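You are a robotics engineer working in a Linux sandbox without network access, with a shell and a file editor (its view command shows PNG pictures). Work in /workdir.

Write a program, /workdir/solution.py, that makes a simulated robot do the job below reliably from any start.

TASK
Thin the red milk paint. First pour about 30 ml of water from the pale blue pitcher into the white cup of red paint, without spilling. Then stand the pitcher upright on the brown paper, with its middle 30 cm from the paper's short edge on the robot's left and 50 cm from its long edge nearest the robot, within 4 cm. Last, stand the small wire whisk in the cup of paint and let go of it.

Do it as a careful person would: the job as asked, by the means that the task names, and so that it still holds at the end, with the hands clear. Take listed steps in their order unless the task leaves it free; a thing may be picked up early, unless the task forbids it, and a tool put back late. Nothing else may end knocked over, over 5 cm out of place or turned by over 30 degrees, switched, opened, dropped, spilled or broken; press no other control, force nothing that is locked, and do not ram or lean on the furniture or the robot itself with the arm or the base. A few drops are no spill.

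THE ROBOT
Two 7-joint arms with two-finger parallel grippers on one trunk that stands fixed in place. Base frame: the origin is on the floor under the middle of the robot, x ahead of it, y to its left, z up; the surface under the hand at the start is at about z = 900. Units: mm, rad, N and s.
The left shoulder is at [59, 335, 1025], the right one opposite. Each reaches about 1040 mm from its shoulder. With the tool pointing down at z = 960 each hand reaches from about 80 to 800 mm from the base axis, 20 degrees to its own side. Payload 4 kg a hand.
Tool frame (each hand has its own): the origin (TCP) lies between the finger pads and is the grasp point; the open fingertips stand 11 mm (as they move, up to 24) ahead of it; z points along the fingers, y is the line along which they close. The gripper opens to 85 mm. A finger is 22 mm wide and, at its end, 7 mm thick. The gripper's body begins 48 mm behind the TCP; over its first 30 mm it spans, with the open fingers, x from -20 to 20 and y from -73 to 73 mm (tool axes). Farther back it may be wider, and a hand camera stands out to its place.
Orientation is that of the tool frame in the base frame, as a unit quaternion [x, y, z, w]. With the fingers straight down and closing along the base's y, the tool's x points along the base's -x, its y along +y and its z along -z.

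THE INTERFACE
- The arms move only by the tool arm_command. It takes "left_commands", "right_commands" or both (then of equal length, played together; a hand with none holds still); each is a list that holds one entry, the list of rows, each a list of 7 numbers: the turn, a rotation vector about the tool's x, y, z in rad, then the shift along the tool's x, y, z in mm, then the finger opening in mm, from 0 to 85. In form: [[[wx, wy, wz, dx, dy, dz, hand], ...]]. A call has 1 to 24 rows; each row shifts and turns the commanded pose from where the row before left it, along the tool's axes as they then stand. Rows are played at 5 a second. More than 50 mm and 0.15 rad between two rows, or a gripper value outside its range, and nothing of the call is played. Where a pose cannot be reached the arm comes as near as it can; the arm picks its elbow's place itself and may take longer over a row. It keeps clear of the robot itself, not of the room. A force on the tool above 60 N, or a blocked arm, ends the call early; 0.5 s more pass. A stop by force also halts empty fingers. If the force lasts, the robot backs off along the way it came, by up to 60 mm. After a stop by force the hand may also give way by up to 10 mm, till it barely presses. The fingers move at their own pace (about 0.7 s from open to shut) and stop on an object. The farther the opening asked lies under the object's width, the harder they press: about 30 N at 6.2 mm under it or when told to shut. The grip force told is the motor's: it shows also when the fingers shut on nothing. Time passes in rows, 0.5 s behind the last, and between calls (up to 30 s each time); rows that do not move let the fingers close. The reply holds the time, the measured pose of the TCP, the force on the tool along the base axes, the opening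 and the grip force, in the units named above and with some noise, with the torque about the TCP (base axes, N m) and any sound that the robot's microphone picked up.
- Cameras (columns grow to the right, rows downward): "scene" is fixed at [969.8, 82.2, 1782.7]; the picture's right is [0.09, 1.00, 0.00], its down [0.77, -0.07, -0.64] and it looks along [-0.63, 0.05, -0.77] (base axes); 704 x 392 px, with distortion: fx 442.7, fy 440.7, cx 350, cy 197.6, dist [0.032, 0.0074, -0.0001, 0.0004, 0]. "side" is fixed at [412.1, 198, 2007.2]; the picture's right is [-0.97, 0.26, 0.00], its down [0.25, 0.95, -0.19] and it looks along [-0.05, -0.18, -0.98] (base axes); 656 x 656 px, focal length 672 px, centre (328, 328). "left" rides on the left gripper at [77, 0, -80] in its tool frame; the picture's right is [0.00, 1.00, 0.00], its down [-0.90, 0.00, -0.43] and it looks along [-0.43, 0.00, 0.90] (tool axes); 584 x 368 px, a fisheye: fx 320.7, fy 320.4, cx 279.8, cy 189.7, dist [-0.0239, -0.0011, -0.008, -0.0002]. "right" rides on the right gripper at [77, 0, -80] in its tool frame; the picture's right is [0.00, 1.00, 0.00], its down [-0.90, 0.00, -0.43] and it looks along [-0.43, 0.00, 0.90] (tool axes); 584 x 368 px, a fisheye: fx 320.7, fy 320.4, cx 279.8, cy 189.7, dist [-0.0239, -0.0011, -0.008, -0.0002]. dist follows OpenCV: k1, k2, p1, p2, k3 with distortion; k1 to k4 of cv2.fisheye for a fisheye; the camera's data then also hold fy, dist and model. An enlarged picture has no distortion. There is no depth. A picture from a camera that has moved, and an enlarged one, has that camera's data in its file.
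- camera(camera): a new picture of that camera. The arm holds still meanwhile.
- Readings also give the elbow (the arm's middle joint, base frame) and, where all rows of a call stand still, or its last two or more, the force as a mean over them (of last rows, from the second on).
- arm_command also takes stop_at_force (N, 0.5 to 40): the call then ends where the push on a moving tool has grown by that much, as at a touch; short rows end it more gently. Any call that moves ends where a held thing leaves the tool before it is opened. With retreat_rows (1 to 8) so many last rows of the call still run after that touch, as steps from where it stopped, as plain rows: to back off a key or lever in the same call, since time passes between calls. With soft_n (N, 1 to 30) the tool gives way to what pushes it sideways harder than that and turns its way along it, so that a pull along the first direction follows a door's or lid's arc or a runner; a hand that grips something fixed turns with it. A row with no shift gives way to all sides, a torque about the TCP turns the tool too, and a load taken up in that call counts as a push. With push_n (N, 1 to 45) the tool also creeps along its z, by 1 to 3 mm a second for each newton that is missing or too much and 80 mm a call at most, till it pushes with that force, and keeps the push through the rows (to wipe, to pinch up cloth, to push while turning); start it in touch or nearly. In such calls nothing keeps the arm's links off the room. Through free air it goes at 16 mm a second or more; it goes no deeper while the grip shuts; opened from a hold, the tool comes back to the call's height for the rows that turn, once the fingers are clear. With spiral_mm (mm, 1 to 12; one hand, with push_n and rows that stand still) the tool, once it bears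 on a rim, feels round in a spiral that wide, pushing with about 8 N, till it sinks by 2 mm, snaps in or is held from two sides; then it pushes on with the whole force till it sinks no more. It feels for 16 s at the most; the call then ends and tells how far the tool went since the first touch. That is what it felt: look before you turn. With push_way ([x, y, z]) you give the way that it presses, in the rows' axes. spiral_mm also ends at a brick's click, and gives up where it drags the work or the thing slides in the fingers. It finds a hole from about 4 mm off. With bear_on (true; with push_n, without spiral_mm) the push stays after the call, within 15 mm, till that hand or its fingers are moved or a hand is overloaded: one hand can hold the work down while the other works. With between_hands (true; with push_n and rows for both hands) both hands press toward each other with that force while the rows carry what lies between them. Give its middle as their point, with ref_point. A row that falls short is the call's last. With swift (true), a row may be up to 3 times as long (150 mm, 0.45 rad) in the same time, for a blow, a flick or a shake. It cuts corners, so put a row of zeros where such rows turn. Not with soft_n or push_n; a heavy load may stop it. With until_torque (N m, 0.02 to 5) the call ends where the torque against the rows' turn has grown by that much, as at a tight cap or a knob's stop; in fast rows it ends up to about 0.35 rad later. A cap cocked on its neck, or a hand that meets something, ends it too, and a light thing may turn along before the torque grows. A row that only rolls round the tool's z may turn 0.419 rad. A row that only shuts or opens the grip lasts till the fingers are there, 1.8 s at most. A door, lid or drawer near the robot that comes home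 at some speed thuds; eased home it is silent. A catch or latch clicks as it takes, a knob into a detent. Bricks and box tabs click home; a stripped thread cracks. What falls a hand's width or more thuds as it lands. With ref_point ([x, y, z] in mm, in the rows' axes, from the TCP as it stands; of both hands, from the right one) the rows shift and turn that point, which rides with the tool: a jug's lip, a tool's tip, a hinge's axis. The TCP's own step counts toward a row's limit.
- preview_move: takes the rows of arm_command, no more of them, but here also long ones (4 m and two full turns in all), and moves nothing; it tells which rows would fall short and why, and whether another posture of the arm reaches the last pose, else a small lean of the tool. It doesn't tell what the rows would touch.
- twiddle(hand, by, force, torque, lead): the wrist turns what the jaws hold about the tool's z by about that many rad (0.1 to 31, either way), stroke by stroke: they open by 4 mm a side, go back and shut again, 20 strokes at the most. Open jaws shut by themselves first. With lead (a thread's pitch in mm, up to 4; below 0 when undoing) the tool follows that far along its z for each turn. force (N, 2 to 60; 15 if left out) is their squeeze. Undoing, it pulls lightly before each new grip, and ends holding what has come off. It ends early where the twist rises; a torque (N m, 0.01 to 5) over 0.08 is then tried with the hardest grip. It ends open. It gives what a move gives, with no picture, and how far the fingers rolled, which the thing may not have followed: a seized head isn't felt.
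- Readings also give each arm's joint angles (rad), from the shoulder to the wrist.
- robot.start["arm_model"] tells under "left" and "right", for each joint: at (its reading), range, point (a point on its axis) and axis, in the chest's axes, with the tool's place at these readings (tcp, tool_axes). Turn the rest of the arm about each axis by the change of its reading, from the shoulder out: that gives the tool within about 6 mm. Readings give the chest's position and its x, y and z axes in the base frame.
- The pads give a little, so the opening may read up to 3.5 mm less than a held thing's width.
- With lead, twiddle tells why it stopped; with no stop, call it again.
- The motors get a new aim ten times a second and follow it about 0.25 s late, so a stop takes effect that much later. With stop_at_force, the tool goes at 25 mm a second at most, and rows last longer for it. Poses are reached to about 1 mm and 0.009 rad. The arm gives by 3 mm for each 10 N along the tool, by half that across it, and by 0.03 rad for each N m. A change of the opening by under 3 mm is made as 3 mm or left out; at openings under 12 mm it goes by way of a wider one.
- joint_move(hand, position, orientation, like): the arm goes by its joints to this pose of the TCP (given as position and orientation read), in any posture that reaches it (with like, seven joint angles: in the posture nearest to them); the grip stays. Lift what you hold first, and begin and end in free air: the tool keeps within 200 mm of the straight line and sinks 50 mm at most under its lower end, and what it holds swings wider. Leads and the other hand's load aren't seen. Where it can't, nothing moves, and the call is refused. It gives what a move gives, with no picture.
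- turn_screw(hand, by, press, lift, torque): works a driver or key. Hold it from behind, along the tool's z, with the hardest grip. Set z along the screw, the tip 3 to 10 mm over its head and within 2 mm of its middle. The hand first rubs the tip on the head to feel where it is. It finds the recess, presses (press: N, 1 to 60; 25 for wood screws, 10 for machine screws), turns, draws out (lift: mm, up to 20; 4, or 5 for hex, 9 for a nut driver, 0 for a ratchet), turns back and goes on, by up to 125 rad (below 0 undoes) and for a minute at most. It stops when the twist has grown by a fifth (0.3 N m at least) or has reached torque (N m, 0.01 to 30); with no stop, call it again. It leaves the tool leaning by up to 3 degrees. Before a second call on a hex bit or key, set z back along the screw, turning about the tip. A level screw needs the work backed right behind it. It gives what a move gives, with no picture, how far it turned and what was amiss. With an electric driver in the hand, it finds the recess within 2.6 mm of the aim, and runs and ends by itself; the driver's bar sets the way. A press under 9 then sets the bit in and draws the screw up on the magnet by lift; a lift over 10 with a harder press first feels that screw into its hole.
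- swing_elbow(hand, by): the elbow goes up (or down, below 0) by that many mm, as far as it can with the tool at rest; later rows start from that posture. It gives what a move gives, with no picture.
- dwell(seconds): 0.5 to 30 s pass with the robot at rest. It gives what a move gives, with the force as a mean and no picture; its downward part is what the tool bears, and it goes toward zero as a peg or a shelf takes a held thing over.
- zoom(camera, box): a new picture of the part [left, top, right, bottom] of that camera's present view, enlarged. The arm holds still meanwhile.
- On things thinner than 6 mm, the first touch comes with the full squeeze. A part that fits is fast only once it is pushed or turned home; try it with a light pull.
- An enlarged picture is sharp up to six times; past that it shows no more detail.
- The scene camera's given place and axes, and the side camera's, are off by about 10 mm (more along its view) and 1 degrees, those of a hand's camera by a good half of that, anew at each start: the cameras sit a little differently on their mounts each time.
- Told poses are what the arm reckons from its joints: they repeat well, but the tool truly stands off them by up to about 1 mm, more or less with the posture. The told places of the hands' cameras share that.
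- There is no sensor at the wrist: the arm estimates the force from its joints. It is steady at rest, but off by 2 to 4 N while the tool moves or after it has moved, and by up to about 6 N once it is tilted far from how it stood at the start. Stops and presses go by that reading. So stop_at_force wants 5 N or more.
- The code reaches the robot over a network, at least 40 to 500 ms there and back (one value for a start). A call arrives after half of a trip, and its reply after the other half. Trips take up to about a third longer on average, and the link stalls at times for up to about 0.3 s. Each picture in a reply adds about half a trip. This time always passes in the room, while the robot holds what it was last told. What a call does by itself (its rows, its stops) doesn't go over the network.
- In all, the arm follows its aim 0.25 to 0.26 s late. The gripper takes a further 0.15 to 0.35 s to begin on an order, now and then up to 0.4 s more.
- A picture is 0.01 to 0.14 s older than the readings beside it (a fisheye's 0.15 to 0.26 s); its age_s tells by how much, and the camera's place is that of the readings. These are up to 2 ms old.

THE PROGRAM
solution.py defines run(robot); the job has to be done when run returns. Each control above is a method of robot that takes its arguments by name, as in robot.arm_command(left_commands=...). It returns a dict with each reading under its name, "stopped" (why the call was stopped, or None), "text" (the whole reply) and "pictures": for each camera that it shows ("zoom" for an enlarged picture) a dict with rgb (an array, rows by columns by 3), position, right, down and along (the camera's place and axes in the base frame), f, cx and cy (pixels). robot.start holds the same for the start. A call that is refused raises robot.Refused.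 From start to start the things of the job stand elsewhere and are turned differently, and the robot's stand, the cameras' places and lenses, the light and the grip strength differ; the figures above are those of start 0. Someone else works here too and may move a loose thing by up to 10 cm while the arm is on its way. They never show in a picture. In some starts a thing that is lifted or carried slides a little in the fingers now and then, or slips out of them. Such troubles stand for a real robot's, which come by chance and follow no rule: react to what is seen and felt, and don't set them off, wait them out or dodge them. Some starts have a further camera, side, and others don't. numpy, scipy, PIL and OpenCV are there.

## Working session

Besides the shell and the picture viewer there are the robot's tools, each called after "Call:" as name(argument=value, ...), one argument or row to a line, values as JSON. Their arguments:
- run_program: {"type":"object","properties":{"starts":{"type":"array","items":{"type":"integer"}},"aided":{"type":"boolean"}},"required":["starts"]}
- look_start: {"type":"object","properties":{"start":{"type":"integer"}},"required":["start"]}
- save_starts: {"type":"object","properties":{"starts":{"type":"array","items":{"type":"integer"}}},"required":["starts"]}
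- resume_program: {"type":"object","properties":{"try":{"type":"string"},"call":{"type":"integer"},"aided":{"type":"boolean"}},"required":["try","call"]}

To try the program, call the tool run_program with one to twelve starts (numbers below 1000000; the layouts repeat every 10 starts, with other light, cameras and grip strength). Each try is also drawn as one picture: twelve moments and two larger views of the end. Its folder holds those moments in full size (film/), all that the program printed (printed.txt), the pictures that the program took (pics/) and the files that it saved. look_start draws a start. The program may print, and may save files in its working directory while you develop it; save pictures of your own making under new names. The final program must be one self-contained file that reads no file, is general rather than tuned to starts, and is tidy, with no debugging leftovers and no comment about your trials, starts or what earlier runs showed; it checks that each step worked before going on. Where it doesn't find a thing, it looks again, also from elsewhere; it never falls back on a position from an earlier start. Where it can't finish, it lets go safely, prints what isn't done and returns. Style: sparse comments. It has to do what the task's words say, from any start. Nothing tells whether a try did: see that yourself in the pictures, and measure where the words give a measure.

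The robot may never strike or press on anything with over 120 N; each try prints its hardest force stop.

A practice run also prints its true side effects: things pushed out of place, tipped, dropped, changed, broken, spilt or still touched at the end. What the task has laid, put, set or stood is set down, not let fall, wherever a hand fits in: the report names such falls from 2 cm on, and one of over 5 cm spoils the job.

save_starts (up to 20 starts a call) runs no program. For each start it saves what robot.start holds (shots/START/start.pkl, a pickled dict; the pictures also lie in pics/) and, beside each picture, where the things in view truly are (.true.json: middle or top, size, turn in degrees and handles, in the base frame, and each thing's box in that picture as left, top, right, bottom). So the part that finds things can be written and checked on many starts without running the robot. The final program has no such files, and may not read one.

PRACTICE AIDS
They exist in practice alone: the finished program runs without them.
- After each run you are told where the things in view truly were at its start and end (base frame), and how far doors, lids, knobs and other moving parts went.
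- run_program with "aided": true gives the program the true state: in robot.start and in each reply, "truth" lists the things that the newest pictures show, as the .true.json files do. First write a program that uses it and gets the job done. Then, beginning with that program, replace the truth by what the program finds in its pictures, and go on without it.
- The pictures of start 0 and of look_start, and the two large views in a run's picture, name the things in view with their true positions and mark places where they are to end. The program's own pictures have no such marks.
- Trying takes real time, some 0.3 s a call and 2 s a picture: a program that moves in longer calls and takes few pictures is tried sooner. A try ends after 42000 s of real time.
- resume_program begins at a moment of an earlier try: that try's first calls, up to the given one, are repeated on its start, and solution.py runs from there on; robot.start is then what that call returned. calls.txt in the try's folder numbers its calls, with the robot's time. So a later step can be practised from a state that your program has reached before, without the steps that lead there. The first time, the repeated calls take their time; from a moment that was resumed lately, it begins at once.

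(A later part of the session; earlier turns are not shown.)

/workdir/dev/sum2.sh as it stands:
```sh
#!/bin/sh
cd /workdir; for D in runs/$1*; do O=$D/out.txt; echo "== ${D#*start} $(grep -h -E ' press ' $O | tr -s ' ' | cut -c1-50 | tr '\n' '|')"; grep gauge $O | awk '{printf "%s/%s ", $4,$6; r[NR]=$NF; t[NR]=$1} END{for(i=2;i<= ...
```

Call:
run_program(
  starts=[130,131,132,133,134,135,136,137,138,139],
  aided=false,
)

```text
start 130: the program ran to its end; ended at 233 s after 123 calls; force stops 0; side effects: none; picture: runs/035_start130/film.png
truly, at the start (base frame, mm): pale blue pitcher middle [627.0, 249.0, 978.0], turned 99.0 degrees; paint cup middle [358.0, -216.0, 938.0], turned -148.0 degrees; papered table top top [540.0, -350.0, 900.0], turned -90.0 degrees; mini whisk middle [316.0, -49.0, 912.0], turned -6.0 degrees; white mixing cup middle [280.0, 545.0, 938.0], turned -90.0 degrees; kitchen scale tare button middle [238.0, 679.0, 919.0], slid to -0.0 (shut 0.0, open 2.0); bottle cap middle [326.0, 273.0, 1030.0], turned -28.0 degrees; powder spoon middle [475.0, 650.0, 909.0], turned -87.0 degrees; kitchen scale middle [320.0, 740.0, 909.0], turned -86.0 degrees; two-inch paint brush middle [405.0, 7.0, 907.0], turned 4.0 degrees; yellow mixing cup middle [580.0, 550.0, 938.0], turned -90.0 degrees; bonding agent bottle middle [326.0, 273.0, 967.0], turned -28.0 degrees; kraft paper sheet middle [534.0, -366.0, 900.0], its own corners [[172.0, 361.0, 900.0], [165.0, -1089.0, 900.0], [887.0, -1094.0, 900.0], [888.0, 385.0, 900.0]], 100% lying open; powder tub middle [590.0, 760.0, 943.0], turned -55.0 degrees; mixer switch middle [424.0, 872.0, 933.0], slid to 0.0 (shut 0.0, open 12.0); cordless paint mixer middle [423.0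, 872.0, 915.0], turned -90.0 degrees
truly, at the end (base frame, mm): pale blue pitcher middle [660.0, 68.0, 978.0], turned 159.0 degrees; paint cup middle [358.0, -214.0, 938.0], turned -148.0 degrees; papered table top top [540.0, -350.0, 900.0], turned -90.0 degrees; mini whisk middle [380.0, -203.0, 960.0], turned -148.0 degrees; bottle cap middle [326.0, 273.0, 1030.0], turned -28.0 degrees; bonding agent bottle middle [326.0, 273.0, 967.0], turned -28.0 degrees; white mixing cup middle [280.0, 545.0, 938.0], turned -90.0 degrees; half-painted board middle [504.0, -475.0, 910.0], turned -21.0 degrees; used measuring scoop middle [356.0, 181.0, 918.0], turned -90.0 degrees; kraft paper sheet middle [534.0, -366.0, 900.0], its own corners [[172.0, 360.0, 900.0], [165.0, -1089.0, 900.0], [887.0, -1094.0, 900.0], [888.0, 385.0, 900.0]], 100% lying open; kitchen scale tare button middle [238.0, 679.0, 919.0], slid to -0.0 (shut 0.0, open 2.0); powder spoon middle [475.0, 650.0, 909.0], turned -87.0 degrees; yellow mixing cup middle [580.0, 550.0, 938.0], turned -90.0 degrees
truly, parts that move: kitchen scale tare button slides from 0 (shut) to 2 (open) mm: -0 at the start, -0 to -0 on the way, -0 at the end; mixer switch slides from 0 (shut) to 12 (open) mm: 0 at the start, 0 to 0 on the way, 0 at the end

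start 131: the program ran to its end; ended at 294 s after 153 calls; force stops 0; side effects: spilled 6 ml, which were soaked up; picture: runs/035_start131/film.png
truly, at the start (base frame, mm): pale blue pitcher middle [510.0, 370.0, 978.0], turned 89.0 degrees; paint cup middle [502.0, -71.0, 938.0], turned -75.0 degrees; papered table top top [540.0, -300.0, 900.0], turned -90.0 degrees; mini whisk middle [316.0, 1.0, 912.0], turned -6.0 degrees; bottle cap middle [326.0, 323.0, 1030.0], turned -28.0 degrees; bonding agent bottle middle [326.0, 323.0, 967.0], turned -28.0 degrees; used measuring scoop middle [356.0, 231.0, 918.0], turned -90.0 degrees; two-inch paint brush middle [405.0, 57.0, 907.0], turned 4.0 degrees; kraft paper sheet middle [534.0, -316.0, 900.0], its own corners [[172.0, 411.0, 900.0], [165.0, -1039.0, 900.0], [887.0, -1044.0, 900.0], [888.0, 435.0, 900.0]], 100% lying open; white mixing cup middle [280.0, 595.0, 938.0], turned -90.0 degrees
truly, at the end (base frame, mm): pale blue pitcher middle [660.0, 120.0, 978.0], turned 161.0 degrees; paint cup middle [498.0, -83.0, 938.0], turned -74.0 degrees; papered table top top [540.0, -300.0, 900.0], turned -90.0 degrees; mini whisk middle [519.0, -72.0, 960.0], turned -153.0 degrees; bottle cap middle [326.0, 323.0, 1030.0], turned -28.0 degrees; bonding agent bottle middle [326.0, 323.0, 967.0], turned -28.0 degrees; white mixing cup middle [280.0, 595.0, 938.0], turned -90.0 degrees; used measuring scoop middle [356.0, 231.0, 918.0], turned -90.0 degrees; half-painted board middle [504.0, -425.0, 910.0], turned -21.0 degrees; kraft paper sheet middle [534.0, -316.0, 900.0], its own corners [[172.0, 411.0, 900.0], [165.0, -1039.0, 900.0], [887.0, -1044.0, 900.0], [888.0, 435.0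, 900.0]], 100% lying open; wax lump middle [339.0, -697.0, 906.0], turned -90.0 degrees

start 132: the program ran to its end; ended at 229 s after 132 calls; force stops 0; side effects: spilled 5 ml, which were soaked up; picture: runs/035_start132/film.png
truly, at the start (base frame, mm): pale blue pitcher middle [535.0, 141.0, 978.0], turned -105.0 degrees; paint cup middle [521.0, -184.0, 938.0], turned 108.0 degrees; papered table top top [540.0, -400.0, 900.0], turned -90.0 degrees; mini whisk middle [316.0, -99.0, 912.0], turned -6.0 degrees; bottle cap middle [326.0, 223.0, 1030.0], turned -28.0 degrees; used measuring scoop middle [356.0, 131.0, 918.0], turned -90.0 degrees; bonding agent bottle middle [326.0, 223.0, 967.0], turned -28.0 degrees; two-inch paint brush middle [405.0, -43.0, 907.0], turned 4.0 degrees; kraft paper sheet middle [534.0, -416.0, 900.0], its own corners [[172.0, 311.0, 900.0], [165.0, -1139.0, 900.0], [887.0, -1144.0, 900.0], [888.0, 335.0, 900.0]], 100% lying open; half-painted board middle [504.0, -525.0, 910.0], turned -21.0 degrees
truly, at the end (base frame, mm): pale blue pitcher middle [663.0, 26.0, 978.0], turned -166.0 degrees; paint cup middle [517.0, -191.0, 938.0], turned 105.0 degrees; papered table top top [540.0, -400.0, 900.0], turned -90.0 degrees; mini whisk middle [541.0, -190.0, 960.0], turned 180.0 degrees; bottle cap middle [326.0, 223.0, 1030.0], turned -28.0 degrees; white mixing cup middle [280.0, 495.0, 938.0], turned -90.0 degrees; bonding agent bottle middle [326.0, 223.0, 967.0], turned -28.0 degrees; kitchen scale tare button middle [238.0, 629.0, 919.0], slid to -0.0 (shut 0.0, open 2.0); powder spoon middle [475.0, 600.0, 909.0], turned -87.0 degrees; half-painted board middle [504.0, -525.0,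 910.0], turned -21.0 degrees; kraft paper sheet middle [534.0, -416.0, 900.0], its own corners [[172.0, 310.0, 900.0], [165.0, -1139.0, 900.0], [887.0, -1144.0, 900.0], [888.0, 335.0, 900.0]], 100% lying open; yellow mixing cup middle [580.0, 500.0, 938.0], turned -90.0 degrees; kitchen scale middle [320.0, 690.0, 909.0], turned -86.0 degrees; used measuring scoop middle [356.0, 131.0, 918.0], turned -90.0 degrees
truly, parts that move: kitchen scale tare button slides from 0 (shut) to 2 (open) mm: -0 at the start, -0 to -0 on the way, -0 at the end

start 133: the program ran to its end; ended at 162 s after 69 calls; force stops 0; side effects: none; picture: runs/035_start133/film.png
truly, at the start (base frame, mm): pale blue pitcher middle [673.0, 237.0, 978.0], turned -136.0 degrees; paint cup middle [195.0, -198.0, 938.0], turned 92.0 degrees; papered table top top [540.0, -400.0, 900.0], turned -90.0 degrees; mini whisk middle [316.0, -99.0, 912.0], turned -6.0 degrees; white mixing cup middle [280.0, 495.0, 938.0], turned -90.0 degrees; two-inch paint brush middle [405.0, -43.0, 907.0], turned 4.0 degrees; kitchen scale tare button middle [238.0, 629.0, 919.0], slid to -0.0 (shut 0.0, open 2.0); powder spoon middle [475.0, 600.0, 909.0], turned -87.0 degrees; kitchen scale middle [320.0, 690.0, 909.0], turned -86.0 degrees; bottle cap middle [326.0, 223.0, 1030.0], turned -28.0 degrees; yellow mixing cup middle [580.0, 500.0, 938.0], turned -90.0 degrees; used measuring scoop middle [356.0, 131.0, 918.0], turned -90.0 degrees; mixer switch middle [424.0, 822.0, 933.0], slid to 0.0 (shut 0.0, open 12.0); bonding agent bottle middle [326.0, 223.0, 967.0], turned -28.0 degrees; powder tub middle [590.0, 710.0, 943.0], turned -55.0 degrees; kraft paper sheet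 middle [534.0, -416.0, 900.0], its own corners [[172.0, 311.0, 900.0], [165.0, -1139.0, 900.0], [887.0, -1144.0, 900.0], [888.0, 335.0, 900.0]], 100% lying open
truly, at the end (base frame, mm): pale blue pitcher middle [581.0, 186.0, 978.0], turned -12.0 degrees; paint cup middle [194.0, -201.0, 938.0], turned 90.0 degrees; papered table top top [540.0, -400.0, 900.0], turned -90.0 degrees; mini whisk middle [316.0, -99.0, 912.0], turned -6.0 degrees; bottle cap middle [326.0, 223.0, 1030.0], turned -28.0 degrees; white mixing cup middle [280.0, 495.0, 938.0], turned -90.0 degrees; bonding agent bottle middle [326.0, 223.0, 967.0], turned -28.0 degrees; half-painted board middle [504.0, -525.0, 910.0], turned -21.0 degrees; powder spoon middle [475.0, 600.0, 909.0], turned -87.0 degrees; kraft paper sheet middle [534.0, -416.0, 900.0], its own corners [[172.0, 311.0, 900.0], [165.0, -1139.0, 900.0], [887.0, -1144.0, 900.0], [888.0, 335.0, 900.0]], 100% lying open; yellow mixing cup middle [580.0, 500.0, 938.0], turned -90.0 degrees; kitchen scale middle [320.0, 690.0, 909.0], turned -86.0 degrees; used measuring scoop middle [356.0, 131.0, 918.0], turned -90.0 degrees
truly, parts that move: kitchen scale tare button slides from 0 (shut) to 2 (open) mm: -0 at the start, -0 to -0 on the way, -0 at the end; mixer switch slides from 0 (shut) to 12 (open) mm: 0 at the start, 0 to 0 on the way, 0 at the end

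start 134: the program ran to its end; ended at 266 s after 130 calls; force stops 0; side effects: none; picture: runs/035_start134/film.png
truly, at the start (base frame, mm): pale blue pitcher middle [568.0, 288.0, 978.0], turned 160.0 degrees; paint cup middle [498.0, -144.0, 938.0], turned 154.0 degrees; papered table top top [540.0, -300.0, 900.0], turned -90.0 degrees; mini whisk middle [316.0, 1.0, 912.0], turned -6.0 degrees; white mixing cup middle [280.0, 595.0, 938.0], turned -90.0 degrees; bottle cap middle [326.0, 323.0, 1030.0], turned -28.0 degrees; kitchen scale tare button middle [238.0, 729.0, 919.0], slid to -0.0 (shut 0.0, open 2.0); powder spoon middle [475.0, 700.0, 909.0], turned -87.0 degrees; kitchen scale middle [320.0, 790.0, 909.0], turned -86.0 degrees; bonding agent bottle middle [326.0, 323.0, 967.0], turned -28.0 degrees; two-inch paint brush middle [405.0, 57.0, 907.0], turned 4.0 degrees; yellow mixing cup middle [580.0, 600.0, 938.0], turned -90.0 degrees; kraft paper sheet middle [534.0, -316.0, 900.0], its own corners [[172.0, 411.0, 900.0], [165.0, -1039.0, 900.0], [887.0, -1044.0, 900.0], [888.0, 435.0, 900.0]], 100% lying open; half-painted board middle [504.0, -425.0, 910.0], turned -21.0 degrees
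truly, at the end (base frame, mm): pale blue pitcher middle [663.0, 121.0, 978.0], turned 172.0 degrees; paint cup middle [503.0, -148.0, 938.0], turned 172.0 degrees; papered table top top [540.0, -300.0, 900.0], turned -90.0 degrees; mini whisk middle [526.0, -141.0, 960.0], turned -161.0 degrees; bottle cap middle [325.0, 321.0, 1030.0], turned -28.0 degrees; bonding agent bottle middle [325.0, 321.0, 967.0], turned -28.0 degrees; white mixing cup middle [280.0, 595.0, 938.0], turned -90.0 degrees; used measuring scoop middle [355.0, 230.0, 918.0], turned -90.0 degrees; half-painted board middle [504.0, -425.0, 910.0], turned -21.0 degrees; kraft paper sheet middle [534.0, -316.0, 900.0], its own corners [[171.0, 409.0, 900.0], [165.0, -1040.0, 900.0], [887.0, -1044.0, 900.0], [887.0, 435.0, 900.0]], 100% lying open; wax lump middle [339.0, -698.0, 906.0], turned -90.0 degrees
truly, parts that move: kitchen scale tare button slides from 0 (shut) to 2 (open) mm: -0 at the start, -0 to -0 on the way, -0 at the end

start 135: the program ran to its end; ended at 245 s after 123 calls; force stops 0; side effects: none; picture: runs/035_start135/film.png
truly, at the start (base frame, mm): pale blue pitcher middle [552.0, 197.0, 978.0], turned 75.0 degrees; paint cup middle [357.0, -229.0, 938.0], turned -89.0 degrees; papered table top top [540.0, -350.0, 900.0], turned -90.0 degrees; mini whisk middle [316.0, -49.0, 912.0], turned -6.0 degrees; bottle cap middle [326.0, 273.0, 1030.0], turned -28.0 degrees; bonding agent bottle middle [326.0, 273.0, 967.0], turned -28.0 degrees; used measuring scoop middle [356.0, 181.0, 918.0], turned -90.0 degrees; two-inch paint brush middle [405.0, 7.0, 907.0], turned 4.0 degrees; kraft paper sheet middle [534.0, -366.0, 900.0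], its own corners [[172.0, 361.0, 900.0], [165.0, -1089.0, 900.0], [887.0, -1094.0, 900.0], [888.0, 385.0, 900.0]], 100% lying open; half-painted board middle [504.0, -474.0, 910.0], turned -21.0 degrees
truly, at the end (base frame, mm): pale blue pitcher middle [661.0, 70.0, 978.0], turned 169.0 degrees; paint cup middle [356.0, -228.0, 938.0], turned -88.0 degrees; papered table top top [540.0, -350.0, 900.0], turned -90.0 degrees; mini whisk middle [378.0, -217.0, 960.0], turned -148.0 degrees; bottle cap middle [326.0, 273.0, 1030.0], turned -28.0 degrees; bonding agent bottle middle [326.0, 273.0, 967.0], turned -28.0 degrees; white mixing cup middle [280.0, 545.0, 938.0], turned -90.0 degrees; half-painted board middle [504.0, -474.0, 910.0], turned -21.0 degrees; used measuring scoop middle [356.0, 181.0, 918.0], turned -90.0 degrees; kraft paper sheet middle [534.0, -366.0, 900.0], its own corners [[172.0, 361.0, 900.0], [165.0, -1089.0, 900.0], [887.0, -1094.0, 900.0], [888.0, 385.0, 900.0]], 100% lying open; kitchen scale tare button middle [238.0, 679.0, 919.0], slid to -0.0 (shut 0.0, open 2.0); powder spoon middle [475.0, 650.0, 909.0], turned -87.0 degrees; yellow mixing cup middle [580.0, 550.0, 938.0], turned -90.0 degrees
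truly, parts that move: kitchen scale tare button slides from 0 (shut) to 2 (open) mm: -0 at the start, -0 to -0 on the way, -0 at the end

start 136: the program ran to its end; ended at 265 s after 161 calls; force stops 0; side effects: none; picture: runs/035_start136/film.png
truly, at the start (base frame, mm): pale blue pitcher middle [621.0, 328.0, 978.0], turned 39.0 degrees; paint cup middle [225.0, -186.0, 938.0], turned -66.0 degrees; papered table top top [540.0, -350.0, 900.0], turned -90.0 degrees; mini whisk middle [316.0, -49.0, 912.0], turned -6.0 degrees; white mixing cup middle [280.0, 545.0, 938.0], turned -90.0 degrees; kitchen scale tare button middle [238.0, 679.0, 919.0], slid to -0.0 (shut 0.0, open 2.0); kitchen scale middle [320.0, 740.0, 909.0], turned -86.0 degrees; powder spoon middle [475.0, 650.0, 909.0], turned -87.0 degrees; bottle cap middle [326.0, 273.0, 1030.0], turned -28.0 degrees; yellow mixing cup middle [580.0, 550.0, 938.0], turned -90.0 degrees; two-inch paint brush middle [405.0, 7.0, 907.0], turned 4.0 degrees; bonding agent bottle middle [326.0, 273.0, 967.0], turned -28.0 degrees; mixer switch middle [424.0, 872.0, 933.0], slid to 0.0 (shut 0.0, open 12.0); powder tub middle [590.0, 760.0, 943.0], turned -55.0 degrees; cordless paint mixer middle [423.0, 872.0, 915.0], turned -90.0 degrees; kraft paper sheet middle [534.0, -366.0, 900.0], its own corners [[172.0, 361.0, 900.0], [165.0, -1089.0, 900.0], [887.0, -1094.0, 900.0], [888.0, 385.0, 900.0]], 100% lying open
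truly, at the end (base frame, mm): pale blue pitcher middle [646.0, 77.0, 978.0], turned 4.0 degrees; paint cup middle [225.0, -185.0, 938.0], turned -66.0 degrees; papered table top top [540.0, -350.0, 900.0], turned -90.0 degrees; mini whisk middle [202.0, -192.0, 960.0], turned 14.0 degrees; bottle cap middle [326.0, 273.0, 1030.0], turned -28.0 degrees; bonding agent bottle middle [326.0, 273.0, 967.0], turned -28.0 degrees; white mixing cup middle [280.0, 545.0, 938.0], turned -90.0 degrees; half-painted board middle [504.0, -474.0, 910.0], turned -21.0 degrees; used measuring scoop middle [356.0, 181.0, 918.0], turned -90.0 degrees; kraft paper sheet middle [534.0, -366.0, 900.0], its own corners [[172.0, 361.0, 900.0], [165.0, -1089.0, 900.0], [887.0, -1094.0, 900.0], [888.0, 385.0, 900.0]], 100% lying open; powder spoon middle [475.0, 650.0, 909.0], turned -87.0 degrees; yellow mixing cup middle [580.0, 550.0, 938.0], turned -90.0 degrees
truly, parts that move: kitchen scale tare button slides from 0 (shut) to 2 (open) mm: -0 at the start, -0 to -0 on the way, -0 at the end; mixer switch slides from 0 (shut) to 12 (open) mm: 0 at the start, 0 to 0 on the way, 0 at the end

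start 137: the program ran to its end; ended at 383 s after 185 calls; force stops 0; side effects: none; picture: runs/035_start137/film.png
truly, at the start (base frame, mm): pale blue pitcher middle [745.0, 215.0, 978.0], turned -170.0 degrees; paint cup middle [247.0, -120.0, 938.0], turned 138.0 degrees; papered table top top [590.0, -300.0, 900.0], turned -90.0 degrees; mini whisk middle [366.0, 1.0, 912.0], turned -6.0 degrees; bottle cap middle [376.0, 323.0, 1030.0], turned -28.0 degrees; bonding agent bottle middle [376.0, 323.0, 967.0], turned -28.0 degrees; used measuring scoop middle [406.0, 231.0, 918.0], turned -90.0 degrees; two-inch paint brush middle [455.0, 57.0, 907.0], turned 4.0 degrees; kraft paper sheet middle [584.0, -316.0, 900.0], its own corners [[222.0, 411.0, 900.0], [215.0, -1039.0, 900.0], [937.0, -1044.0, 900.0], [938.0, 435.0, 900.0]], 100% lying open
truly, at the end (base frame, mm): pale blue pitcher middle [707.0, 111.0, 978.0], turned 117.0 degrees; paint cup middle [246.0, -119.0, 938.0], turned 138.0 degrees; papered table top top [590.0, -300.0, 900.0], turned -90.0 degrees; mini whisk middle [223.0, -126.0, 960.0], turned 14.0 degrees; bottle cap middle [376.0, 322.0, 1030.0], turned -28.0 degrees; bonding agent bottle middle [376.0, 322.0, 967.0], turned -28.0 degrees; white mixing cup middle [330.0, 595.0, 938.0], turned -90.0 degrees; used measuring scoop middle [406.0, 231.0, 918.0], turned -90.0 degrees; half-painted board middle [554.0, -425.0, 910.0], turned -21.0 degrees; wax lump middle [389.0, -697.0, 906.0], turned -90.0 degrees
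truly, parts that move: kitchen scale tare button slides from 0 (shut) to 2 (open) mm: -0 at the start, -0 to -0 on the way, -0 at the end

start 138: the program ran to its end; ended at 316 s after 147 calls; force stops 0; side effects: none; picture: runs/035_start138/film.png
truly, at the start (base frame, mm): pale blue pitcher middle [647.0, 269.0, 978.0], turned -70.0 degrees; paint cup middle [291.0, -153.0, 938.0], turned 99.0 degrees; papered table top top [540.0, -300.0, 900.0], turned -90.0 degrees; mini whisk middle [316.0, 1.0, 912.0], turned -6.0 degrees; white mixing cup middle [280.0, 595.0, 938.0], turned -90.0 degrees; bottle cap middle [326.0, 323.0, 1030.0], turned -28.0 degrees; kitchen scale tare button middle [238.0, 729.0, 919.0], slid to -0.0 (shut 0.0, open 2.0); powder spoon middle [475.0, 700.0, 909.0], turned -87.0 degrees; bonding agent bottle middle [326.0, 323.0, 967.0], turned -28.0 degrees; kitchen scale middle [320.0, 790.0, 909.0], turned -86.0 degrees; two-inch paint brush middle [405.0, 57.0, 907.0], turned 4.0 degrees; yellow mixing cup middle [580.0, 600.0, 938.0], turned -90.0 degrees; kraft paper sheet middle [534.0, -316.0, 900.0], its own corners [[172.0, 411.0, 900.0], [165.0, -1039.0, 900.0], [887.0, -1044.0, 900.0], [888.0, 435.0, 900.0]], 100% lying open
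truly, at the end (base frame, mm): pale blue pitcher middle [648.0, 116.0, 978.0], turned 37.0 degrees; paint cup middle [291.0, -153.0, 938.0], turned 99.0 degrees; papered table top top [540.0, -300.0, 900.0], turned -90.0 degrees; mini whisk middle [268.0, -145.0, 960.0], turned -16.0 degrees; bottle cap middle [326.0, 322.0, 1030.0], turned -28.0 degrees; bonding agent bottle middle [326.0, 322.0, 967.0], turned -28.0 degrees; white mixing cup middle [280.0, 595.0, 938.0], turned -90.0 degrees; used measuring scoop middle [356.0, 231.0, 918.0], turned -90.0 degrees; half-painted board middle [504.0, -425.0, 910.0], turned -21.0 degrees; kraft paper sheet middle [534.0, -316.0, 900.0], its own corners [[172.0, 411.0, 900.0], [165.0, -1039.0, 900.0], [887.0, -1044.0, 900.0], [888.0, 435.0, 900.0]], 100% lying open; wax lump middle [339.0, -697.0, 906.0], turned -90.0 degrees
truly, parts that move: kitchen scale tare button slides from 0 (shut) to 2 (open) mm: -0 at the start, -0 to -0 on the way, -0 at the end

start 139: the program ran to its end; ended at 214 s after 131 calls; force stops 0; side effects: none; picture: runs/035_start139/film.png
truly, at the start (base frame, mm): pale blue pitcher middle [562.0, 248.0, 978.0], turned -61.0 degrees; paint cup middle [524.0, -175.0, 938.0], turned -102.0 degrees; papered table top top [540.0, -400.0, 900.0], turned -90.0 degrees; mini whisk middle [316.0, -99.0, 912.0], turned -6.0 degrees; white mixing cup middle [280.0, 495.0, 938.0], turned -90.0 degrees; kitchen scale tare button middle [238.0, 629.0, 919.0], slid to -0.0 (shut 0.0, open 2.0); kitchen scale middle [320.0, 690.0, 909.0], turned -86.0 degrees; two-inch paint brush middle [405.0, -43.0, 907.0], turned 4.0 degrees; powder spoon middle [475.0, 600.0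, 909.0], turned -87.0 degrees; yellow mixing cup middle [580.0, 500.0, 938.0], turned -90.0 degrees; bottle cap middle [326.0, 223.0, 1030.0], turned -28.0 degrees; mixer switch middle [424.0, 822.0, 933.0], slid to 0.0 (shut 0.0, open 12.0); cordless paint mixer middle [423.0, 822.0, 915.0], turned -90.0 degrees; powder tub middle [590.0, 710.0, 943.0], turned -55.0 degrees; used measuring scoop middle [356.0, 131.0, 918.0], turned -90.0 degrees; bonding agent bottle middle [326.0, 223.0, 967.0], turned -28.0 degrees
truly, at the end (base frame, mm): pale blue pitcher middle [656.0, 34.0, 978.0], turned -108.0 degrees; paint cup middle [519.0, -177.0, 938.0], turned -104.0 degrees; papered table top top [540.0, -400.0, 900.0], turned -90.0 degrees; mini whisk middle [544.0, -177.0, 960.0], turned 178.0 degrees; bottle cap middle [326.0, 223.0, 1030.0], turned -28.0 degrees; white mixing cup middle [280.0, 495.0, 938.0], turned -90.0 degrees; bonding agent bottle middle [326.0, 223.0, 967.0], turned -28.0 degrees; kitchen scale tare button middle [238.0, 629.0, 919.0], slid to -0.0 (shut 0.0, open 2.0); half-painted board middle [504.0, -525.0, 910.0], turned -21.0 degrees; powder spoon middle [475.0, 600.0, 909.0], turned -87.0 degrees; kraft paper sheet middle [534.0, -416.0, 900.0], its own corners [[172.0, 311.0, 900.0], [165.0, -1139.0, 900.0], [887.0, -1144.0, 900.0], [888.0, 335.0, 900.0]], 100% lying open; yellow mixing cup middle [580.0, 500.0, 938.0], turned -90.0 degrees; kitchen scale middle [320.0, 690.0, 909.0], turned -86.0 degrees; used measuring scoop middle [356.0, 131.0, 918.0], turned -90.0 degrees
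truly, parts that move: kitchen scale tare button slides from 0 (shut) to 2 (open) mm: -0 at the start, -0 to -0 on the way, -0 at the end; mixer switch slides from 0 (shut) to 12 (open) mm: 0 at the start, 0 to 0 on the way, 0 at the end
```

```bash
cd /workdir; dev/sum2.sh 035; echo; tail -22 runs/035_start133/out.txt | tr -s ' ' | cut -c1-140
```

```text
== 130  81.3 press -90 8 [ 2. -5.2 33.4] 3.6|
56.7/-0.4 58.4/0.0 60.1/0.4 61.2/0.0 62.9/0.4 64.4/-0.7 65.8/-3.0 67.3/-2.5 68.9/2.5 70.7/24.1 57.6/39.4  dt 1.2
169.1 FINAL ml 40.8 reckoned 42.4|215.7 whisk share 0.90  |232.8 end real 23.3 min|
== 131  94.8 press -110 8 [ 0.9 -0.7 29.8] -0.3|
57.1/-0.7 58.6/0.0 60.0/-0.4 61.3/-0.7 62.9/-0.7 64.4/0.0 65.8/-1.1 67.4/-3.0 69.0/1.1 70.6/-1.4 71.8/41.2 59.3/47.9  dt 1.3
 94.8 REFUSED joint_move it found no way there; nothing move|the pitcher slid in the fingers.|225.9 FINAL ml 47.2 reckoned 50.9|271.8 whisk share 0.63  |294.3 end real 31.7 min|
== 132  91.0 press -120 8 [-2.1 0. 31.2] 1.4|
56.7/0.0 58.4/0.0 59.8/0.4 61.4/0.4 63.1/0.0 64.5/0.0 65.9/0.0 67.3/0.0 68.6/-3.0 70.6/12.4 70.6/-3.0 71.8/21.7 59.1/35.5 
174.9 FINAL ml 35.5 reckoned 38.5|215.4 whisk share 0.87  |229.3 end real 26.4 min|
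== 133 137.7 press -60 8 [-1. -3.2 32.6] 1.9|
 dt 0.0
the pitcher slid in the fingers.|found no way to the pitcher.|found no way to the pitcher.|found no way to the pitcher.|found no way to the pitcher.|found no way to the pitcher.|found no way to the pitcher.|Stopped: found no way to the pitcher. Not done: pour the wat|162.3 end real 12.5 min|
== 134  97.5 press -120 8 [-0.8 1.5 31.4] 2.0|
56.8/0.7 58.5/0.7 60.1/0.7 61.3/0.7 62.8/-0.4 64.3/0.0 65.9/0.0 67.3/-3.0 68.9/3.2 70.4/11.7 70.4/17.0 70.4/19.5 70.4/23.4 57.7/33.0 
203.4 FINAL ml 33.4 reckoned 36.0|250.3 whisk share 0.84  |266.0 end real 29.2 min|
== 135  92.0 press -90 8 [ 8.4 -7.4 31.6] 1.8|
57.1/0.0 58.7/0.7 60.3/0.0 61.6/0.0 62.9/0.4 64.6/0.4 66.0/-1.8 67.7/-2.5 69.4/1.8 70.6/22.7 58.1/29.8  dt 1.8
181.2 FINAL ml 30.2 reckoned 32.8|229.4 whisk share 0.57  |244.9 end real 24.3 min|
== 136 137.2 press -50 16 [-1.6 0.2 29.6] -0.7|
4.7/3.2 65.9/2.5 67.8/2.8 68.9/1.8 70.8/1.4 71.9/8.5 71.9/6.4 71.9/10.3 71.9/1.8 73.5/13.5 73.5/0.0 75.2/18.8 75.2/20.6 75.2/15.3 75.2/26.6 62.5/22.7 
221.2 FINAL ml 23.4 reckoned 25.7|256.8 whisk share 0.87  |264.7 end real 26.0 min|
== 137 171.2 press -40 8 [ 1.9 1.4 31.5] 0.8|
/0.4 63.0/0.7 64.5/0.7 66.0/0.4 67.4/0.4 69.2/-2.1 70.6/5.0 70.6/10.3 70.6/11.7 70.6/13.1 70.6/15.3 70.6/17.4 70.6/18.5 70.6/20.2 70.6/21.7 57.8/27.7 
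found no way on with the pitcher.|329.7 FINAL ml 26.6 reckoned 30.7|375.3 whisk share 0.61  |382.8 end real 32.3 min|
== 138 163.9 press -80 8 [ 0.2 -1.5 27.1] -2.5|
57.0/0.4 58.3/0.4 60.2/0.4 61.7/-3.0 63.1/-3.0 64.4/-3.0 66.0/7.8 66.0/25.9 53.2/38.0 
263.8 FINAL ml 38.3 reckoned 41.0|304.8 whisk share 0.63  |315.9 end real 31.6 min|
== 139  81.1 press -120 8 [ 2.3 1.4 31.1] -0.6|
57.1/0.4 58.9/0.4 59.9/0.4 61.7/1.1 63.4/1.4 65.0/6.4 65.0/7.1 65.0/-0.4 66.5/8.5 66.5/11.4 66.5/8.5 66.5/11.0 66.5/2.5 67.9/19.2 67.9/24.8 55.3/23.1 
160.8 FINAL ml 23.4 reckoned 26.1|204.0 whisk share 0.62  |214.2 end real 24.7 min|

137.7 travel left None
Trying again: found no way to the pitcher.
137.7 holds -12 [-60] [-2.26]
137.7 travel left None
Trying again: found no way to the pitcher.
137.7 holds -12 [-60] [-2.26]
137.7 travel left None
Trying again: found no way to the pitcher.
137.7 holds -12 [-60] [-2.26]
137.7 travel left None
Trying again: found no way to the pitcher.
137.7 holds -12 [-60] [-2.26]
137.7 travel left None
Trying again: found no way to the pitcher.
137.7 holds -12 [-60] [-2.26]
137.7 travel left None
Trying again: found no way to the pitcher.
137.7 holds -12 [-60] [-2.26]
137.7 travel left None
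Stopped: found no way to the pitcher. Not done: pour the water; stand the pitcher on its place; stand the whisk in the cup.
157.5 freed real 741
162.3 end real 12.5 minawk: cmd. line:1: (FILENAME=- FNR=13) fatal: division by zero attempted
awk: cmd. line:1: (FILENAME=- FNR=14) fatal: division by zero attempted
awk: cmd. line:1: (FILENAME=- FNR=21) fatal: division by zero attempted
awk: cmd. line:1: (FILENAME=- FNR=19) fatal: division by zero attempted
awk: cmd. line:1: (FILENAME=- FNR=9) fatal: division by zero attempted
awk: cmd. line:1: (FILENAME=- FNR=16) fatal: division by zero attempted
```

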